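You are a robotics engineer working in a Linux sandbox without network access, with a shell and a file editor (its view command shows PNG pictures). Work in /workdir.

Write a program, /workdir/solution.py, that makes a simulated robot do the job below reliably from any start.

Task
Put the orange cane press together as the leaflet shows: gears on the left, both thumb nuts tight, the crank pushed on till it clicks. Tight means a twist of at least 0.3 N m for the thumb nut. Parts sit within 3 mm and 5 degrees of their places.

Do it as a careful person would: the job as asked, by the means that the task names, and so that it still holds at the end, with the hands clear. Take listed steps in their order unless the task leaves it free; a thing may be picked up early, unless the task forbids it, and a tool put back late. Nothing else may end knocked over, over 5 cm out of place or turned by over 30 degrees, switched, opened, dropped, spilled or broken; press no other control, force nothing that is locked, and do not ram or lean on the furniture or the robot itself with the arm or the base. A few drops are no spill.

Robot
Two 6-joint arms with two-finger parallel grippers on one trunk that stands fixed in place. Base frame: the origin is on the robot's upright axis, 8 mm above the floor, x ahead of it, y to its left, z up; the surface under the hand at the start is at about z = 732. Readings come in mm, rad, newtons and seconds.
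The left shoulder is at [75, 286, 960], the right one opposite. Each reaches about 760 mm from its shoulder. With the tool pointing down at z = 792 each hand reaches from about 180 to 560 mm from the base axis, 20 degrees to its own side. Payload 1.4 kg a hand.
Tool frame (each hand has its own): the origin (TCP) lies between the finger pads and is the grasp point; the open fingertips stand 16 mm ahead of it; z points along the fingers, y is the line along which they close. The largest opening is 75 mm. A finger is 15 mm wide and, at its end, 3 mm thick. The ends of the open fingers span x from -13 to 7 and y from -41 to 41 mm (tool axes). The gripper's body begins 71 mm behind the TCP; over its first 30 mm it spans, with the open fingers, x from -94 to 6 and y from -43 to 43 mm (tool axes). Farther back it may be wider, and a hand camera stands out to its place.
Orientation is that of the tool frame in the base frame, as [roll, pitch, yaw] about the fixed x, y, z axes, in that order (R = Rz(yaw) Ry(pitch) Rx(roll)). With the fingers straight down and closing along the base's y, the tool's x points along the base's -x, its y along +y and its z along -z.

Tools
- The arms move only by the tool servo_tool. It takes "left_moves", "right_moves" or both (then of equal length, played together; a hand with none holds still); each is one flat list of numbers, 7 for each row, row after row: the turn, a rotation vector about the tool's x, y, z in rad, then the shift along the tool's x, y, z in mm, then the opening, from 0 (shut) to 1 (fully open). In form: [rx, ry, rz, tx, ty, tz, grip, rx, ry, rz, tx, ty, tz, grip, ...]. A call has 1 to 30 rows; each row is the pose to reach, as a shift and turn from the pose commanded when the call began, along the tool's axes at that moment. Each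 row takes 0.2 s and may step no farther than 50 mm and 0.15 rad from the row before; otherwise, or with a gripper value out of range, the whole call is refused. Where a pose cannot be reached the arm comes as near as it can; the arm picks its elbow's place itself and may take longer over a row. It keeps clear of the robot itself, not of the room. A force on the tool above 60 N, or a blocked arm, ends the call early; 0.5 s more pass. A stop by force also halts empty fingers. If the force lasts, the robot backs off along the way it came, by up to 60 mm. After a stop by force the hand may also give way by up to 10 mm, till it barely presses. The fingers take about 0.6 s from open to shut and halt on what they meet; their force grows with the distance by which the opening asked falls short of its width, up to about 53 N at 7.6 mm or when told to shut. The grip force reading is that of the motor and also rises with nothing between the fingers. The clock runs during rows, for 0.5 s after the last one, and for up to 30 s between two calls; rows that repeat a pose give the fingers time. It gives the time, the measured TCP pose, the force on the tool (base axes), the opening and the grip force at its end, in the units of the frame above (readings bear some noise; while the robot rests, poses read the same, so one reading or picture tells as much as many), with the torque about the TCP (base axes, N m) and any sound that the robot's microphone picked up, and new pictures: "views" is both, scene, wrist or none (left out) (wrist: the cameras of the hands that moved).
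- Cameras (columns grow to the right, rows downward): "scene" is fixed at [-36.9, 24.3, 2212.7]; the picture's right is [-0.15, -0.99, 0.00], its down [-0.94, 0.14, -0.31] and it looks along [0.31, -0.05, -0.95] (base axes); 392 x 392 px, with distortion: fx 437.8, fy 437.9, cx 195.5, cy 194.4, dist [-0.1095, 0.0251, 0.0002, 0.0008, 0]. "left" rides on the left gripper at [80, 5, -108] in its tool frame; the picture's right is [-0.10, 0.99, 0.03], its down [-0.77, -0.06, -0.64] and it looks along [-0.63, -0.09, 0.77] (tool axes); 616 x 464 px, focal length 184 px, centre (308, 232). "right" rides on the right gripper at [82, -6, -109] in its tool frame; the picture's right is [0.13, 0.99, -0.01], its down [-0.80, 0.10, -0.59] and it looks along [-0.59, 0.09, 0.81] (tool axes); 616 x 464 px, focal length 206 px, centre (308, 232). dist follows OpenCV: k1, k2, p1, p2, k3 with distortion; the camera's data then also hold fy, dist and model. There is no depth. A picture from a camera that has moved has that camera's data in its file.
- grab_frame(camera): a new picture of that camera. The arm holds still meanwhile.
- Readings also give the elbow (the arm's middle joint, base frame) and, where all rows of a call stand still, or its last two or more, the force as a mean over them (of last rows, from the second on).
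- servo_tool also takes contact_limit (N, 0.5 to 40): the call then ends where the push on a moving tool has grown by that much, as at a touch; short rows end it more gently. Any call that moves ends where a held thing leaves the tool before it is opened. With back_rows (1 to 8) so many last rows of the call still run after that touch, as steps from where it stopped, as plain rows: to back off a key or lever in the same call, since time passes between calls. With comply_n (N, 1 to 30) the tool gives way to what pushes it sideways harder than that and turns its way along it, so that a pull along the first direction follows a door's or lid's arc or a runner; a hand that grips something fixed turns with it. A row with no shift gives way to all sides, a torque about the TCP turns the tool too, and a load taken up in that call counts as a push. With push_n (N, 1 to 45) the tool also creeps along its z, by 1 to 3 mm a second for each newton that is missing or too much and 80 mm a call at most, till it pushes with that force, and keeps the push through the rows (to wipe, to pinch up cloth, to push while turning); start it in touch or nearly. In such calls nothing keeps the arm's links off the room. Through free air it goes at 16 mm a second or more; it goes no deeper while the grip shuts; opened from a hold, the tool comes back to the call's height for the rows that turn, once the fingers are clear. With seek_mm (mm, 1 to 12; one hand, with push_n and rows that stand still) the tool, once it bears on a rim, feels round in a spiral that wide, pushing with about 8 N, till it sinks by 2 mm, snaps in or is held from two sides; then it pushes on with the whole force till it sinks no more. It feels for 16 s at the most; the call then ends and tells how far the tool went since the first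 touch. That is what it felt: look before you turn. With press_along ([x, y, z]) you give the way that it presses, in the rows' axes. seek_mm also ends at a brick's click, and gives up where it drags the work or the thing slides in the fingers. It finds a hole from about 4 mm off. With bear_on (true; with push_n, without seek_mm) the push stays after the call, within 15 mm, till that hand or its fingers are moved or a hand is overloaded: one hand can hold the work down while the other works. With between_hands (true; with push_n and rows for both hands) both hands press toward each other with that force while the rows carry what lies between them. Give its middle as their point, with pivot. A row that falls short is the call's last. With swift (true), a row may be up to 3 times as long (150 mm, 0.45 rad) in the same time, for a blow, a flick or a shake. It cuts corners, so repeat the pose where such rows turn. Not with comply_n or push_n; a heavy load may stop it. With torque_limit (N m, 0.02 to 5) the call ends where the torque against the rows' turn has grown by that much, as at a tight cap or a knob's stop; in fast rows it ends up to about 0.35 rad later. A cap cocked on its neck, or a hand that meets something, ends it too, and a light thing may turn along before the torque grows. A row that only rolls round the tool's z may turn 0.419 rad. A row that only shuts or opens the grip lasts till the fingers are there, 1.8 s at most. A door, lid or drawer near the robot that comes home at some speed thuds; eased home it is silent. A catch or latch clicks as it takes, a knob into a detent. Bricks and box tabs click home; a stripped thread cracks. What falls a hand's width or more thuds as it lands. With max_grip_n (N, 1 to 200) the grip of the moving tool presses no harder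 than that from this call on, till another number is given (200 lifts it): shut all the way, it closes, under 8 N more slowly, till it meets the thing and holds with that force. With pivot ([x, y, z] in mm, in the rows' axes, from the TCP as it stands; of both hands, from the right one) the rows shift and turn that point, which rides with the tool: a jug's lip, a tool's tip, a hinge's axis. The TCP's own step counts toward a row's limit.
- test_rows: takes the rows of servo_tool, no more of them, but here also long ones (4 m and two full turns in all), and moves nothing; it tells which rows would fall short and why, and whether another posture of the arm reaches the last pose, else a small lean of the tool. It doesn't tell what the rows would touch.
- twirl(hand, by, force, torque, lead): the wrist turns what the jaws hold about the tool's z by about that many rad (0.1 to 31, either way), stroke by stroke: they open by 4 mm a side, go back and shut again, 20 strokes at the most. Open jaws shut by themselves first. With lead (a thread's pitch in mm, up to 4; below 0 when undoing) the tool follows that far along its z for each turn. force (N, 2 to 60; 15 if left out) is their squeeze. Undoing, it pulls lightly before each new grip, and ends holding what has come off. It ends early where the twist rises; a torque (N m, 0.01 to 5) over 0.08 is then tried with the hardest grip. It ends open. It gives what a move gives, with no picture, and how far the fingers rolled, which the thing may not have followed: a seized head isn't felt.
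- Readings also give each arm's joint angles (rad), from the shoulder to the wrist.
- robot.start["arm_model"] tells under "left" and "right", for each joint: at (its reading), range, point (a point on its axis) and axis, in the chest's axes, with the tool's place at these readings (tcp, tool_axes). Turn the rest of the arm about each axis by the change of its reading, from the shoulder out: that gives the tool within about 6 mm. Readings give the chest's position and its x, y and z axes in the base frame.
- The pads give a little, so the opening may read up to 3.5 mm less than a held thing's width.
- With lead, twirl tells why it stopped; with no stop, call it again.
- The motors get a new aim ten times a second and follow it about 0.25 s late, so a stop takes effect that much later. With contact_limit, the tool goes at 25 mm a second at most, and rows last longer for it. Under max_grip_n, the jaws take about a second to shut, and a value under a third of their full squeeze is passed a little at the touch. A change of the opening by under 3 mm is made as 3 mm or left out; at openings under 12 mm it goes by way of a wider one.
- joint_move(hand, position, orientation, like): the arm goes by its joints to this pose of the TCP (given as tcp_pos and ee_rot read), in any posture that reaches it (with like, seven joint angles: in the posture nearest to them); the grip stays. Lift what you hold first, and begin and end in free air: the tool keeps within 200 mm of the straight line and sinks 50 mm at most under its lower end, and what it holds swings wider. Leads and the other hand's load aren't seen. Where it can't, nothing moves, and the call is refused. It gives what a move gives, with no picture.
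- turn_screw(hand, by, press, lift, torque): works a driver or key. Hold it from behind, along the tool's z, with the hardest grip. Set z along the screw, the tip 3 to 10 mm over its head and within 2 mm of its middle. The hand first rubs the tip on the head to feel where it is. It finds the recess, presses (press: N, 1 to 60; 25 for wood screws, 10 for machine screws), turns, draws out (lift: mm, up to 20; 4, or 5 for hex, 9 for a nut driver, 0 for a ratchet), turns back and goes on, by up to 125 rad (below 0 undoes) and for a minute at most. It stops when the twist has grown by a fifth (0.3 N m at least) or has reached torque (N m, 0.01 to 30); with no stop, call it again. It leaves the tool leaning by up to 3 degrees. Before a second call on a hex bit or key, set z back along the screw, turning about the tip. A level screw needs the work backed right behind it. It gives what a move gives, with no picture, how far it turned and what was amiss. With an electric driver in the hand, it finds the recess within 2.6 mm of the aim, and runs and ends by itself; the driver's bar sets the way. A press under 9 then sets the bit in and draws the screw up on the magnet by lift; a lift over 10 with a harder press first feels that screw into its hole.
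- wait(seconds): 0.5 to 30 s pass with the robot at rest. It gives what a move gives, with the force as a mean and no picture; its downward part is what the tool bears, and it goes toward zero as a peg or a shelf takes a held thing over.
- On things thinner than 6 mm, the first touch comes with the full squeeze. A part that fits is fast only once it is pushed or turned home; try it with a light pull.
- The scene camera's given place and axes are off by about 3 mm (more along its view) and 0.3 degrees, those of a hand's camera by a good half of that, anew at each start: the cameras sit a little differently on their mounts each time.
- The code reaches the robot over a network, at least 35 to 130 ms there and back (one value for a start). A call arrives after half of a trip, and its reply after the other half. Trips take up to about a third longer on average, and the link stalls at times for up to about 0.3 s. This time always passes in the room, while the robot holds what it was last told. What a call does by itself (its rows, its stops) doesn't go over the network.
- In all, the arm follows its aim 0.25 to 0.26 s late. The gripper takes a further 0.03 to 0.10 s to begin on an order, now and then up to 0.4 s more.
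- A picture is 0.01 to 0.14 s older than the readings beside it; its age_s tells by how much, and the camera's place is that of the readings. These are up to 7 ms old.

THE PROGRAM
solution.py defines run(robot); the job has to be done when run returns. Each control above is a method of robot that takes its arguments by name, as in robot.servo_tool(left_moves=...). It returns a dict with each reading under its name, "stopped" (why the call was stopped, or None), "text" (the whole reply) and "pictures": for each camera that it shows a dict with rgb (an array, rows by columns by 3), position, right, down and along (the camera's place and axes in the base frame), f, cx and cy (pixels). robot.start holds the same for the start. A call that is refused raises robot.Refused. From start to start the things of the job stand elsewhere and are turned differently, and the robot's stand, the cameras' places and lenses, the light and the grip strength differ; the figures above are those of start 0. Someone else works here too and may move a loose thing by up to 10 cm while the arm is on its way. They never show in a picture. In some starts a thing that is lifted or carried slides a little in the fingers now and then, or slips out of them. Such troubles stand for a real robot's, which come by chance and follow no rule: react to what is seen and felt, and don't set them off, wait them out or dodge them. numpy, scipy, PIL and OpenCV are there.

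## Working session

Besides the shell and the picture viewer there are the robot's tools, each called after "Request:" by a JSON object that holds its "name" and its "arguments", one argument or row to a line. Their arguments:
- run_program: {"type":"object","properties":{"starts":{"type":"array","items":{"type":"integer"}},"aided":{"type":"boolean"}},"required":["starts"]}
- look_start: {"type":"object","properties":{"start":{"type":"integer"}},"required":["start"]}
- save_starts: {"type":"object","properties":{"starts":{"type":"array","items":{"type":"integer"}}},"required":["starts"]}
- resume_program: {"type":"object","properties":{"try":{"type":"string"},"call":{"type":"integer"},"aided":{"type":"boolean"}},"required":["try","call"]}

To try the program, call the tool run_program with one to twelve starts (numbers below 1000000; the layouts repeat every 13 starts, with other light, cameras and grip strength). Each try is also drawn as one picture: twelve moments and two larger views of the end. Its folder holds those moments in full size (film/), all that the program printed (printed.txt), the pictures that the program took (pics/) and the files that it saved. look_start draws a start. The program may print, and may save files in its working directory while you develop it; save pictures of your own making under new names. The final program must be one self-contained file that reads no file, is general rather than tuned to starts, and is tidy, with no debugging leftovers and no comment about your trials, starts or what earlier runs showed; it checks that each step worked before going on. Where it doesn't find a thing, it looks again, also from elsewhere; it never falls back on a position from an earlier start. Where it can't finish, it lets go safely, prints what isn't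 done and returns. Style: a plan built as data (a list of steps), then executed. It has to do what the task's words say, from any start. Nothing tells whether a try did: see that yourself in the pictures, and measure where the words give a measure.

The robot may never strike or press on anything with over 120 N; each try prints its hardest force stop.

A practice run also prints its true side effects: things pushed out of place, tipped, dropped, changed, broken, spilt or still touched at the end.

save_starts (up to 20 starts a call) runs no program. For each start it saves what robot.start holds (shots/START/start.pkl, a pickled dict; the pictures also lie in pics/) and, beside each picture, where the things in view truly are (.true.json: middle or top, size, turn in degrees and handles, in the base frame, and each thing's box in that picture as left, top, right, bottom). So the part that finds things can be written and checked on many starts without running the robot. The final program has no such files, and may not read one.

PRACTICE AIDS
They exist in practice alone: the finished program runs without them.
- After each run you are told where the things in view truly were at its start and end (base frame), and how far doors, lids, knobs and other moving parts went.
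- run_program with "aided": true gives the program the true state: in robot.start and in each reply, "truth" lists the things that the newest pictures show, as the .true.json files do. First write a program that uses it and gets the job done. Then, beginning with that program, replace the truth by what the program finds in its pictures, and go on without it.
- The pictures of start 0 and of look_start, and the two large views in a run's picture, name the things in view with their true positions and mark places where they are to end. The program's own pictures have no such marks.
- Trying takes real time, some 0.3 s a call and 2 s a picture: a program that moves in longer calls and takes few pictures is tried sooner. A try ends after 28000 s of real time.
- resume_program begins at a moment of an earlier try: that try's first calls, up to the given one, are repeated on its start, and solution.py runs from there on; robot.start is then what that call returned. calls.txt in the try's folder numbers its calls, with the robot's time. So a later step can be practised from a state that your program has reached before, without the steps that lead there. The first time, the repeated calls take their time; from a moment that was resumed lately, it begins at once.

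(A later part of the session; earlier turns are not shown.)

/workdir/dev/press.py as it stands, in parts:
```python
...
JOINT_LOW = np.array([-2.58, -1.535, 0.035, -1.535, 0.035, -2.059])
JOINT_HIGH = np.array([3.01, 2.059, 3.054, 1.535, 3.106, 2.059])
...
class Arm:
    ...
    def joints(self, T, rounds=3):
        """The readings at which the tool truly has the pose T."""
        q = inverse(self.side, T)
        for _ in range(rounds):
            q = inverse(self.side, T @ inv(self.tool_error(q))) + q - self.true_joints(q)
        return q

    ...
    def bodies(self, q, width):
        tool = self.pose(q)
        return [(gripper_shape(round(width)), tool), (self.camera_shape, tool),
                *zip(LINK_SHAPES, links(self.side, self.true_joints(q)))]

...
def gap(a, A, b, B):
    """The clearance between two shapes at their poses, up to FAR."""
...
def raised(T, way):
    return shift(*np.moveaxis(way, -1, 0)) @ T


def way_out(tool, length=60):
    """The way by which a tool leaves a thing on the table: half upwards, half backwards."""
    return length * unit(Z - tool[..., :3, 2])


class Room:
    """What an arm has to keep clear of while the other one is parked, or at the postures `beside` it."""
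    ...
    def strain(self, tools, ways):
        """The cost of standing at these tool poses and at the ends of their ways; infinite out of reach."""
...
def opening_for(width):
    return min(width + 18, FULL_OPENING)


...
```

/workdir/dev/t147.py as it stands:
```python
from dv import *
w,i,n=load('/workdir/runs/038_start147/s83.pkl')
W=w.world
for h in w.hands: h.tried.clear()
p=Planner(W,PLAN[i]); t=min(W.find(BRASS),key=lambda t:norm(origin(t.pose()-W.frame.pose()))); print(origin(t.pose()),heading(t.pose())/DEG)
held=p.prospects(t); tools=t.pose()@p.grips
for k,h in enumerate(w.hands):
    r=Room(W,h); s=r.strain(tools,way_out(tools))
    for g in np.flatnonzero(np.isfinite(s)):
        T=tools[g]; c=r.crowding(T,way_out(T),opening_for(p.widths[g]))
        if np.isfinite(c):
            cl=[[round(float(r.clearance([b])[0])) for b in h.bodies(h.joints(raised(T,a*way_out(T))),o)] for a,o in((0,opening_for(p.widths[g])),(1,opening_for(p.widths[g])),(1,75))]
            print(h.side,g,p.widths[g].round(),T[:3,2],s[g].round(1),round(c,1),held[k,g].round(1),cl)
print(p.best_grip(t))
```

```bash
cd /workdir/dev && cat >> t147.py <<'E'
names=['shelf']+[x.kind.name[:6] for x in W.things]+['oth']*5; parts=['grip','cam','up','fore','wrist']
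for k,h in enumerate(w.hands):
    r=Room(W,h); s=r.strain(tools,way_out(tools))
    for g in np.flatnonzero(tools[:,2,2]<-.75):
        if 96<=g<192 or (g//2)%2: continue
        T=tools[g]; q=h.joints(T); bad=[]
        if np.isfinite(s[g]):
          for a in (0,1):
            for pn,b in zip(parts,h.bodies(h.joints(raised(T,a*way_out(T))),opening_for(p.widths[g]))):
                for nm,o in zip(names,r.obstacles):
                    d=gap(*b,*o)
                    if d<3: bad.append(f'{a}{pn}-{nm}:{d:.0f}')
        print(h.side[0],g,p.widths[g].round(),T[:2,2].round(1),'cam',T[:2,0].round(1),s[g].round(1),*(bad if np.isfinite(s[g]) else [q.round(1)]))
print(JOINT_LOW,JOINT_HIGH)
E
python3 t147.py | cut -c1-150 | tail -n +4
```

```text
l 8 23.0 [0.3 0.5] cam [-0.4 -0.7] inf [1.2 0.9 1.4 1.2 2.1 2.3]
l 9 23.0 [0.3 0.5] cam [0.4 0.7] inf [ 1.3  1.3  1.   1.4  2.  -0.7]
l 12 23.0 [0.2 0.4] cam [-0.5 -0.8] inf [1.1 0.8 1.6 1.  1.9 2.2]
l 13 23.0 [0.2 0.4] cam [0.5 0.8] 0.4 0grip-shelf:-19 0wrist-shelf:-22 1grip-shelf:-33
l 16 23.0 [0.1 0.2] cam [-0.5 -0.8] inf [1.1 0.7 1.8 0.8 1.8 2.1]
l 17 23.0 [0.1 0.2] cam [0.5 0.8] 0.2 0grip-shelf:-20 0wrist-shelf:-5 1grip-shelf:-26
l 20 23.0 [0.  0.1] cam [-0.5 -0.9] inf [1.  0.6 1.9 0.6 1.7 2. ]
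l 21 23.0 [0.  0.1] cam [0.5 0.9] 0.2 0grip-shelf:-21 1grip-shelf:-15
l 24 23.0 [-0.  -0.1] cam [-0.5 -0.9] 0.6 0grip-frame:-6 0cam-shelf:0 1grip-frame:-6
l 25 23.0 [-0.  -0.1] cam [0.5 0.9] 0.2 0grip-shelf:-17 1grip-shelf:-3
l 28 23.0 [-0.1 -0.2] cam [-0.5 -0.8] 0.4 0grip-frame:-5 0wrist-frame:-2 1grip-frame:-6
l 29 23.0 [-0.1 -0.2] cam [0.5 0.8] 0.2 0grip-shelf:-9
l 32 23.0 [-0.2 -0.4] cam [-0.5 -0.8] 0.4 0grip-frame:-5 0grip-juice :-3 0wrist-frame:-12 1grip-frame:-5
l 33 23.0 [-0.2 -0.4] cam [0.5 0.8] 0.3 0grip-shelf:-0 1grip-frame:2 1cam-frame:-3
l 36 23.0 [-0.3 -0.5] cam [-0.4 -0.7] 0.7 0grip-frame:-16 0grip-juice :-9 0wrist-frame:-25 1grip-frame:-12 1wrist-frame:-10
l 37 23.0 [-0.3 -0.5] cam [0.4 0.7] 0.6 0grip-frame:3 0cam-frame:-7 1grip-frame:-5 1cam-frame:-9
l 200 37.0 [-0.5  0.3] cam [ 0.7 -0.4] inf [ 1.   1.   1.2  1.4  1.3 -2.8]
l 201 37.0 [-0.5  0.3] cam [-0.7  0.4] inf [ 0.9  1.6 -0.   2.1  1.4  0.3]
l 204 37.0 [-0.4  0.2] cam [ 0.8 -0.5] inf [ 1.   0.9  1.5  1.2  1.4 -2.7]
l 205 37.0 [-0.4  0.2] cam [-0.8  0.5] inf [0.9 1.2 0.9 1.4 1.4 0.4]
l 208 37.0 [-0.2  0.1] cam [ 0.8 -0.5] inf [ 1.1  0.7  1.7  0.9  1.5 -2.6]
l 209 37.0 [-0.2  0.1] cam [-0.8  0.5] 0.3
l 212 37.0 [-0.1  0. ] cam [ 0.9 -0.5] inf [ 1.1  0.6  1.9  0.6  1.5 -2.6]
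l 213 37.0 [-0.1  0. ] cam [-0.9  0.5] 0.2 0cam-shelf:-8
l 216 37.0 [ 0.1 -0. ] cam [ 0.9 -0.5] inf [ 1.2  0.6  2.1  0.4  1.6 -2.5]
l 217 37.0 [ 0.1 -0. ] cam [-0.9  0.5] 0.2 0cam-shelf:-25
l 220 37.0 [ 0.2 -0.1] cam [ 0.8 -0.5] inf [ 1.2  0.5  2.3  0.1  1.8 -2.5]
l 221 37.0 [ 0.2 -0.1] cam [-0.8  0.5] 0.2 0cam-shelf:-36
l 224 37.0 [ 0.4 -0.2] cam [ 0.8 -0.5] inf [ 1.3  0.5  2.4 -0.1  1.9 -2.5]
l 225 37.0 [ 0.4 -0.2] cam [-0.8  0.5] 0.3 0cam-shelf:-37 1grip-shelf:-3 1cam-shelf:-10
l 228 37.0 [ 0.5 -0.3] cam [ 0.7 -0.4] inf [ 1.3  0.6  2.5 -0.4  2.  -2.4]
l 229 37.0 [ 0.5 -0.3] cam [-0.7  0.4] 0.6 0grip-shelf:-5 0cam-shelf:-31 0wrist-shelf:-0 1grip-shelf:-15 1cam-shelf:-33
r 8 23.0 [0.3 0.5] cam [-0.4 -0.7] 0.6 0grip-shelf:-2 0cam-shelf:-15 0wrist-shelf:-2 1grip-shelf:-8 1cam-shelf:-31
r 9 23.0 [0.3 0.5] cam [0.4 0.7] inf [ 0.9  0.6  2.9 -0.9  1.5  3. ]
r 12 23.0 [0.2 0.4] cam [-0.5 -0.8] 0.2 0cam-shelf:-21 1grip-shelf:0 1cam-shelf:-9
r 13 23.0 [0.2 0.4] cam [0.5 0.8] inf [ 1.   0.4  2.7 -0.5  1.6  3. ]
r 16 23.0 [0.1 0.2] cam [-0.5 -0.8] 0.1 0grip-frame:-5 0cam-shelf:-15
r 17 23.0 [0.1 0.2] cam [0.5 0.8] inf [ 1.   0.4  2.6 -0.1  1.6  3. ]
r 20 23.0 [0.  0.1] cam [-0.5 -0.9] 0.1 0grip-frame:-5 0cam-shelf:-5 1grip-frame:-3
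r 21 23.0 [0.  0.1] cam [0.5 0.9] inf [1.  0.4 2.4 0.2 1.6 3. ]
r 24 23.0 [-0.  -0.1] cam [-0.5 -0.9] 0.2 0grip-frame:-6 0wrist-frame:-2 1grip-frame:-6
r 25 23.0 [-0.  -0.1] cam [0.5 0.9] inf [1.  0.5 2.2 0.5 1.6 3. ]
r 28 23.0 [-0.1 -0.2] cam [-0.5 -0.8] 0.2 0grip-frame:-5 0wrist-frame:-27 1grip-frame:-6
r 29 23.0 [-0.1 -0.2] cam [0.5 0.8] inf [1.  0.6 2.  0.8 1.6 3. ]
r 32 23.0 [-0.2 -0.4] cam [-0.5 -0.8] 0.7 0grip-frame:-5 0grip-juice :-3 0wrist-frame:-25 1grip-frame:-5 1wrist-frame:-10
r 33 23.0 [-0.2 -0.4] cam [0.5 0.8] inf [1.  0.7 1.7 1.1 1.6 3. ]
r 36 23.0 [-0.3 -0.5] cam [-0.4 -0.7] inf [ 1.   1.3  0.9  1.5  1.6 -0.1]
r 37 23.0 [-0.3 -0.5] cam [0.4 0.7] inf [1.  0.9 1.5 1.3 1.6 3. ]
r 200 37.0 [-0.5  0.3] cam [ 0.7 -0.4] 1.5 0cam-blue g:-1 0wrist-frame:-10
r 201 37.0 [-0.5  0.3] cam [-0.7  0.4] 0.6 0grip-frame:-1 0grip-green :-6
r 204 37.0 [-0.4  0.2] cam [ 0.8 -0.5] 0.4 0grip-shelf:-10
r 205 37.0 [-0.4  0.2] cam [-0.8  0.5] 0.3 0grip-green :-6 0wrist-frame:2
r 208 37.0 [-0.2  0.1] cam [ 0.8 -0.5] 0.2 0grip-shelf:-24
r 209 37.0 [-0.2  0.1] cam [-0.8  0.5] 0.2 0wrist-frame:-14
r 212 37.0 [-0.1  0. ] cam [ 0.9 -0.5] 0.1 0grip-shelf:-35 1grip-shelf:-9
r 213 37.0 [-0.1  0. ] cam [-0.9  0.5] 0.1 0cam-shelf:-9 0wrist-frame:-3
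r 216 37.0 [ 0.1 -0. ] cam [ 0.9 -0.5] 0.1 0grip-shelf:-33 1grip-shelf:-20
r 217 37.0 [ 0.1 -0. ] cam [-0.9  0.5] 0.1 0cam-shelf:-26
r 220 37.0 [ 0.2 -0.1] cam [ 0.8 -0.5] 0.2 0grip-shelf:-36 0wrist-shelf:-9 1grip-shelf:-32
r 221 37.0 [ 0.2 -0.1] cam [-0.8  0.5] 0.2 0cam-shelf:-37
r 224 37.0 [ 0.4 -0.2] cam [ 0.8 -0.5] 0.3 0grip-shelf:-37 0cam-shelf:-2 0wrist-shelf:-34 1grip-shelf:-36
r 225 37.0 [ 0.4 -0.2] cam [-0.8  0.5] 0.3 0cam-shelf:-36 1grip-shelf:-3 1cam-shelf:-10
r 228 37.0 [ 0.5 -0.3] cam [ 0.7 -0.4] 0.6 0grip-shelf:-37 0grip-thumb :-1 0cam-shelf:-17 0wrist-shelf:-37 1grip-shelf:-37 1wrist-shelf:-10
r 229 37.0 [ 0.5 -0.3] cam [-0.7  0.4] 0.6 0grip-shelf:-5 0cam-shelf:-34 1grip-shelf:-15 1cam-shelf:-36
[-2.58 -1.53  0.04 -1.53  0.04 -2.06] [3.01 2.06 3.05 1.53 3.11 2.06]
```

```bash
cd /workdir && wc -l src/*.py && cat src/p8*.py
```

```text
   173 src/p1_geometry.py
   208 src/p2_shapes.py
   223 src/p3_vision.py
    98 src/p4_things.py
   209 src/p5_filter.py
   281 src/p6_world.py
   181 src/p7_hand.py
   340 src/p8_planner.py
   511 src/p9_work.py
  2224 total
# ------------------------------------------------------------------------------------- planning

FAR = 25
HAND_OVER_COST = 4.0
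STROKE_STEP = 7.5 * DEG
PARKED = (-70, 290, 1040, 15)
HEEL = (-92, 0, -55, 1)


def stance(side, inwards, radius, height, tilt):
    """Joint angles for a tool place that is given round the arm's own base, in degrees and mm."""
    azimuth = SIDES[side] * inwards * DEG
    x, y, _ = arm_base(side) + radius * turn("z", azimuth)[:3, 0]
    return inverse(side, tool_pose((x, y, height), azimuth, tilt * DEG))


def gap(a, A, b, B):
    """The clearance between two shapes at their poses, up to FAR."""
    least = FAR
    for shape, other, T in ((a, b, inv(B) @ A), (b, a, inv(A) @ B)):
        points = apply(T, shape.skin)
        points = points[((points > other.low - FAR) & (points < other.high + FAR)).all(1)]
        if len(points):
            least = min(least, other.distance(points).min())
    return least


def cheapest(costs, toll, patience=40, best=np.inf):
    """About the least sum of cost and toll below `best`, and its index. Tolls are never negative and dear to work out."""
    choice = None
    for flat in np.argsort(costs, axis=None)[:patience]:
        index = np.unravel_index(flat, costs.shape)
        if costs[index] >= best - 0.3:
            break
        total = costs[index] + toll(*index)
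        if total < best:
            best, choice = total, index
    return best, choice


def raised(T, way):
    return shift(*np.moveaxis(way, -1, 0)) @ T


def way_out(tool, length=60):
    """The way by which a tool leaves a thing on the table: half upwards, half backwards."""
    return length * unit(Z - tool[..., :3, 2])


class Room:
    """What an arm has to keep clear of while the other one is parked, or at the postures `beside` it."""

    def __init__(self, world, hand, ignored=None, beside=None):
        self.hand, self.floor, self.tolls = hand, origin(world.table.pose())[2], {}
        self.load = [(thing.kind.bulk, inv(hand.pose()) @ world.body(thing)) for thing in world.things if thing.carrier is hand]
        self.obstacles = [(SHELF, np.eye(4))] + [(thing.kind.bulk, world.body(thing)) for thing in world.things
                                                 if thing.carrier is not hand and thing is not ignored]
        self.obstacles += [body for q in beside or [stance(hand.partner.side, *PARKED)] for body in hand.partner.bodies(q, FULL_OPENING)]
        corners = [apply(T, shape.corners) for shape, T in self.obstacles]
        self.low, self.high = np.array([c.min(0) for c in corners]), np.array([c.max(0) for c in corners])

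    def clearance(self, bodies):
        """The least gap between these bodies and any obstacle, and their height over the table."""
        least, lowest = FAR, np.inf
        for shape, T in bodies:
            corners = apply(T, shape.corners)
            lowest = min(lowest, corners[:, 2].min())
            for i in np.flatnonzero(((corners.max(0) > self.low - FAR) & (corners.min(0) < self.high + FAR)).all(1)):
                if least > 0:
                    least = min(least, gap(shape, T, *self.obstacles[i]))
        return least, lowest - self.floor

    def strain(self, tools, ways):
        """The cost of standing at these tool poses and at the ends of their ways; infinite out of reach."""
        hand, ways = self.hand, np.broadcast_to(ways, origin(tools).shape)
        cost = np.full(tools.shape[:-2], np.inf)
        heights = tools[..., 2, :] @ np.c_[hand.bracket.value[:, 3], HEEL] - self.floor
        able = (tools[..., 2, 2] < -0.3) & (heights > (22, 3)).all(-1) & (norm(origin(tools) - arm_base(hand.side)) < 770)
        if able.any():
            spare = np.minimum(*(leeway(hand.joints(T, 1)) for T in (tools[able], raised(tools[able], ways[able]))))
            cost[able] = np.where(spare > 0.035, 0.06 / spare, np.inf) + 14 * (1 + tools[able][:, 2, 2])**2
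            for T in hand.tried:
                cost[able] += 3 * np.exp(-np.square((tools[able] - T) / (0.6, 0.6, 0.6, 50)).sum((1, 2)))
        return cost

    def crowding(self, tool, way, opening):
        """The cost of how close the arm comes to things on a straight way; infinite if it touches."""
        key = np.r_[tool[:3, :3].ravel() * 50, origin(tool), way, opening].round().astype(int).tobytes()
        if key not in self.tolls:
            least = FAR
            for q in self.hand.joints(raised(tool, way * np.linspace(0, 1, 1 + math.ceil(norm(way) / 25))[:, None])):
                if least > 1:
                    clear, height = self.clearance(self.hand.bodies(q, opening))
                    least = min(least, clear, 4 * height)
            self.tolls[key] = 8 / min(least, 12) - 8 / 12 if least > 1 else np.inf
        return self.tolls[key]

    def freedom(self, q, opening):
        tool = self.hand.pose(q)
        clear, height = self.clearance(self.hand.bodies(q, opening) + [(shape, tool @ T) for shape, T in self.load])
        return min(clear, height / 3)

    def escapes(self, q):
        """Postures above or behind q, for a route to pass."""
        T = forward(self.hand.side, q)
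        near = [q] + [inverse(self.hand.side, raised(T, way)) for way in (50 * Z, 110 * Z, -60 * T[:3, 2], -130 * T[:3, 2])]
        found = np.array([p - (0, lift, 0, 0, 0, 0) for p in near for lift in (0, 0.12, 0.3, 0.55)])[1:]
        return found[leeway(found) > 0.02]

    def route(self, goal, opening):
        """Joint waypoints from where the arm is to the goal, clear of everything."""
        ends = np.array([self.hand.q, goal])
        nodes = np.vstack([ends, *map(self.escapes, ends)])
        at_ends = np.array([self.freedom(q, opening) for q in ends])

        def passable(q):
            allowed = (np.minimum(at_ends - 1.5, 0.7 * at_ends) + 0.1 * norm((q - ends) * LEVERS)).min()
            return self.freedom(q, opening) > min(allowed, FAR - 3)

        nodes = nodes[[passable(q) for q in nodes]]
        lengths = norm((nodes[:, None] - nodes) * LEVERS) + 20
        tested = set()
        while True:
            total, before = dijkstra(lengths, indices=1, return_predecessors=True)
            if np.isinf(total[0]):
                raise Setback("there is no clear way for the arm")
            way = [0]
            while way[-1] != 1:
                a, b = way[-1], before[way[-1]]
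                if (a, b) not in tested and not all(map(passable, np.linspace(nodes[a], nodes[b], 2 + int(lengths[a, b] / 22))[1:-1])):
                    lengths[a, b] = lengths[b, a] = np.inf
                    break
                tested.add((a, b))
                way.append(b)
            else:
                return nodes[way[1:]]


def insight(shape, eye, bodies):
    """How sharply the edges seen from an eye fix the pose of a shape. Eye and bodies are given in its frame."""
    edges = shape.edges_seen(eye, 100)
    edges = edges[in_sight(eye, edges[:, 0], bodies)]
    rays = edges[:, 0] - eye
    across = np.cross(rays, edges[:, 1])
    slope = np.c_[unit(across), np.cross(edges[:, 0] - shape.centre, unit(across)) / shape.radius]
    return slope.T * (5e6 * edges[:, 4, 2] * norm(across) / norm(rays)**4) @ slope


def best_view(world, hand, thing, beside=None):
    """The tool pose from which a hand's camera adds most to what the other hand's camera sees of a thing."""
    room, shape, body = Room(world, hand, beside=beside), thing.kind.shape, world.body(thing)
    middle = apply(body, [shape.centre])[0]
    bearing = math.atan2(*(middle - arm_base(hand.side))[1::-1])
    aside, above, far = grid(np.arange(-100, 101, 20) * DEG, np.array([8, 25, 45, 65]) * DEG, (130, 170, 220, 290, 380))
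    eyes = middle + origin(turn("z", bearing + aside) @ turn("y", above) @ shift(-far))
    aside, tilt, roll = grid((-0.5, 0, 0.5), (0.1, 0.45, 0.8), np.arange(-1.5, 1.6, 0.5))
    attitudes = tool_pose((0, 0, 0), bearing + aside, tilt, roll)
    tools = raised(attitudes, eyes[:, None] - origin(attitudes @ hand.lens))
    middles = apply(inv(tools), [middle]).reshape(-1, 3)
    framed = (unit(apply(inv(hand.lens), middles))[:, 2] > 0.8) & ~gripper_shape(FULL_OPENING).hides(origin(hand.lens), middles, 15)
    costs = np.where(framed.reshape(len(eyes), -1), room.strain(tools, 0 * Z) / 3, np.inf)
    others = [(other.kind.shape, world.body(other)) for other in world.things if other is not thing]
    others = [(other, inv(body) @ T, 0.5) for other, T in others + hand.partner.bodies(hand.partner.q, hand.partner.width) * bool(beside)]
    known = np.eye(6) / 25 + 0.2 * bool(beside) * insight(shape, origin(inv(body) @ hand.partner.pose() @ hand.partner.lens), ())
    for i in np.flatnonzero(np.isfinite(costs.min(1))):
        costs[i] += 3 * math.log(np.trace(inv(known + insight(shape, apply(inv(body), eyes[i:i + 1])[0], others))))
    _, choice = cheapest(costs, lambda *i: np.inf if room.freedom(hand.joints(tools[i]), FULL_OPENING) < FAR - 1 else 0, 2000)
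    if choice is None:
        raise Setback(f"the {thing.kind.name} cannot be looked at")
    return tools[choice]


def best_stroke(world, seat, nut):
    """The hand and its tool poses, in the frame of a nut's seat, for the easiest clockwise stroke about the stud."""
    holds = world.sized(np.array([T for T, _, _ in grips((0, 0, 13), ALONG_Y, NUT_WIDTH)]))
    tools = turn("z", -STROKE_STEP * np.arange(72)) @ holds[:, None]
    rooms = [Room(world, hand, nut) for hand in world.arms]
    strains = np.array([room.strain(seat @ tools, 14 * Z) for room in rooms])
    counts = np.arange(5, 26, 4)
    costs = np.array([[strains[..., first:first + count].mean(-1) + 60 / count for first in range(48)] for count in counts])

    def toll(length, first, h, hold):
        start = seat @ tools[hold, first:first + 1]
        if np.isinf(rooms[h].strain(start, THREAD_LENGTH * Z + way_out(start, 35))[0]):
            return np.inf
        return max(rooms[h].crowding(seat @ tool, 0 * Z, NUT_WIDTH + 16) for tool in tools[hold, first:first + counts[length]:2]) / 2

    _, choice = cheapest(costs, toll, 1500)
    if choice is None:
        raise Setback("the nut cannot be turned")
    length, first, h, hold = choice
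    return world.arms[h], tools[hold, first:first + counts[length]]


def best_pull(world, thing):
    """The hand, the tool pose with its shut fingertips on the thing, and the way by which to drag the thing nearer."""
    body, shape = world.body(thing), thing.kind.shape
    rooms = [Room(world, hand, thing) for hand in world.arms]
    middle = apply(body, [shape.centre])[0]
    points = apply(body, shape.faces[0][shape.faces[1] @ body[2, :3] > 0.7])
    which, tilt, roll = grid(np.arange(len(points)), np.arange(20, 70, 8) * DEG, np.arange(-90, 91, 45) * DEG)
    tools, ways, costs = [], [], []
    for room in rooms:
        bearing = math.atan2(*(middle - arm_base(room.hand.side))[1::-1])
        aside, length = grid(np.arange(-60, 61, 15) * DEG, (40, 60, 80))
        pulls = -length[:, None] * turn("z", bearing + aside)[:, :3, 0]
        clear = np.array([room.clearance([(thing.kind.bulk, raised(body, pull * part)) for part in (0.4, 0.7, 1)])[0] for pull in pulls])
        safe = sample(depth_in(world.table_top & (AREA_X > 270)), cell(middle + pulls)[None])[0] > 40
        gains = np.where(safe & (clear > 4), length * np.cos(aside) + 3 * clear, -np.inf)
        tools.append(tool_pose(points[which].T, bearing, tilt, roll) @ shift(z=-2 * PAD))
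        ways.append(pulls[gains.argmax()])
        costs.append(room.strain(tools[-1], 40 * Z) + 6 * (norm(points[which] - middle) / shape.radius)**2 - gains.max() / 20)

    def toll(h, i):
        if gap(gripper_shape(0), raised(tools[h][i], 7 * Z), shape, body) < 2:
            return np.inf
        return rooms[h].crowding(tools[h][i], ways[h], 0)

    _, choice = cheapest(np.array(costs), toll, 600)
    if choice is None:
        raise Setback(f"the {thing.kind.name} is out of reach")
    return world.arms[choice[0]], tools[choice[0]][choice[1]], ways[choice[0]]


def free_spots(world, thing, rests):
    """Poses for a thing on bare table in front of the robot, and what each costs."""
    kind, bare = thing.kind, world.table_top & (world.trust == 1)
    for other in world.things:
        if other is not thing:
            plan = cell(apply(world.body(other), other.kind.bulk.corners))
            cv2.fillConvexPoly(bare, cv2.convexHull(plan.round().astype(np.int32)), 0)
    x, y, yaw = grid(np.arange(280, 620, 20), np.arange(-440, 450, 20), np.arange(0, 360, 30) * DEG)
    poses, prices = [], []
    for rest in map(world.sized, rests):
        places = shift(x, y) @ turn("z", yaw) @ shift(*-apply(rest, [kind.shape.centre])[0, :2]) @ rest
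        spare = sample(depth_in(bare), cell(apply(places, kind.bulk.skin[::4]))).min(1)
        costs = np.where(spare > 15, 35 / np.clip(spare, 1, 70), np.inf) + np.hypot(x - 380, y) / 300
        for _ in range(100 if len(rests) < 3 else 48):
            i = costs.argmin()
            poses.append(world.table.pose() @ places[i])
            prices.append(costs[i])
            costs[(np.hypot(x - x[i], y - y[i]) < 85) & (yaw == yaw[i])] = np.inf
    return np.array(poses), np.array(prices)


def opening_for(width):
    return min(width + 18, FULL_OPENING)


class Planner:
    """Chooses hands, grips and, where need be, spots to set a thing down on its way to a step's seat.

    `lying` is what it should cost to finish by each hand, from each spot, with each grip.
    """

    def __init__(self, world, step):
        self.world, self.step = world, step
        poses, widths, self.grip_costs = map(np.array, zip(*step.kind.grips))
        self.grips, self.widths = world.sized(poses), widths * world.scale
        self.rooms = self.seat_costs = self.spots = self.tips = self.lying = None

    def best_seat(self, room, grip, width):
        """The cost and the number of the easiest release."""
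        step, frame = self.step, self.world.frame.pose()
        ways = (step.entry + step.hover - step.drops)[:, None] * self.world.scale * (frame[:3, :3] @ step.direction)
        tools = frame @ shift(step.shove) @ self.world.sized(step.releases) @ grip
        return cheapest(step.drops / 20 + room.strain(tools, ways), lambda i: room.crowding(tools[i], ways[i], width + 6))

    def prospects(self, thing):
        """What it should cost to finish once either hand holds the thing by each grip."""
        self.rooms = [Room(self.world, hand, thing) for hand in self.world.arms]
        if self.seat_costs is None or np.isinf(self.seat_costs).all():
            self.seat_costs = np.array([[self.best_seat(room, *grip)[0] for grip in zip(self.grips, self.widths)] for room in self.rooms])
        if np.isinf(self.seat_costs).all():
            raise Setback("the seat is out of reach")
        kind, pose = thing.kind, thing.pose() if thing.carrier is self.world.table else thing.home
        rests, self.tips = kind.falls if kind in (GREEN, BLUE) else kind.rests, np.zeros(1)
        if kind.tip and pose[2, 2] < 0.9:
            rests, self.tips = kind.rests + kind.falls, np.array([0, -kind.tip, kind.tip])
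        self.spots, prices = free_spots(self.world, thing, rests)
        strains = np.array([self.laying(room, self.grips)[1] for room in self.rooms])
        held = self.seat_costs
        for _ in range(4):
            self.lying = (prices + HAND_OVER_COST)[:, None] + strains[..., 0] + (self.grip_costs + held)[:, None]
            held = np.minimum(self.seat_costs, (strains.min(-1) + self.lying.min((0, 2))[:, None]).min(1))
        return held

    def laying(self, room, grips):
        """The tool poses that set the thing down, by spot, grip and how far it is tipped, and their costs."""
        tipped = grips[:, None] @ shift(z=PAD) @ turn("y", self.tips) @ shift(z=-PAD)
        tools = shift(z=12 * np.abs(self.tips)) @ self.spots[:, None, None] @ tipped
        return tools, room.strain(tools, 45 * Z) + 2 * np.abs(self.tips)

    def pick_toll(self, rooms, pose, h, g):
        tool = pose @ self.grips[g]
        toll = rooms[h].crowding(tool, way_out(tool), opening_for(self.widths[g]))
        return toll if np.isinf(toll) else toll + rooms[h].crowding(raised(tool, way_out(tool)), 0 * Z, FULL_OPENING)

    def best_spot(self, room, grip, width, limit, patience):
        """The cost to finish by way of the best spot, if it is below the limit, and that spot with its tool pose."""
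        (tools, strains), hoped = self.laying(room, grip[None]), self.lying.min((0, 2))

        def toll(i, *how):
            crowding = room.crowding(tools[i][how], way_out(tools[i][how]), opening_for(width))
            if np.isinf(crowding):
                return crowding
            return crowding + cheapest(self.lying[:, i], functools.partial(self.pick_toll, self.rooms, self.spots[i]), 20)[0] - hoped[i]

        cost, choice = cheapest(hoped[:, None, None] + strains, toll, patience, limit)
        return cost, choice and (self.spots[choice[0]], tools[choice])

    def best_grip(self, thing, favourites=()):
        """The hand, the turn of the thing, the grip and its width by which to pick the thing up, or None."""
        held, poses = self.prospects(thing), thing.pose() @ thing.kind.turns
        tools = poses[:, None] @ self.grips
        rooms = [Room(self.world, hand) for hand in self.world.arms]
        strains = [room.strain(tools, way_out(tools)) + (room.hand not in favourites) / 2 for room in rooms]

        def toll(h, t, g):
            crowding = self.pick_toll(rooms, poses[t], h, g)
            if np.isinf(crowding):
                return crowding
            return crowding + self.best_spot(self.rooms[h], self.grips[g], self.widths[g], self.seat_costs[h, g], 8)[0] - held[h, g]

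        _, choice = cheapest((held + self.grip_costs)[:, None] + strains, toll, 1200)
        return choice and (self.world.arms[choice[0]], thing.kind.turns[choice[1]], self.grips[choice[2]], self.widths[choice[2]])

    def best_place(self, thing):
        """Where the hand that holds the thing should put it: the number of a release, or else a spot on the table."""
        self.prospects(thing)
        hand, grip = thing.carrier, inv(thing.place.value)
        room = self.rooms[self.world.arms.index(hand)]
        seat_cost, seat = self.best_seat(room, grip, hand.width)
        _, spot = self.best_spot(room, grip, hand.width, seat_cost - 2, 100)
        if spot:
            return None, spot
        if not seat:
            raise Setback(f"there is no place to put the {thing.kind.name}")
        self.seat_costs = None
        return seat[0], None
```

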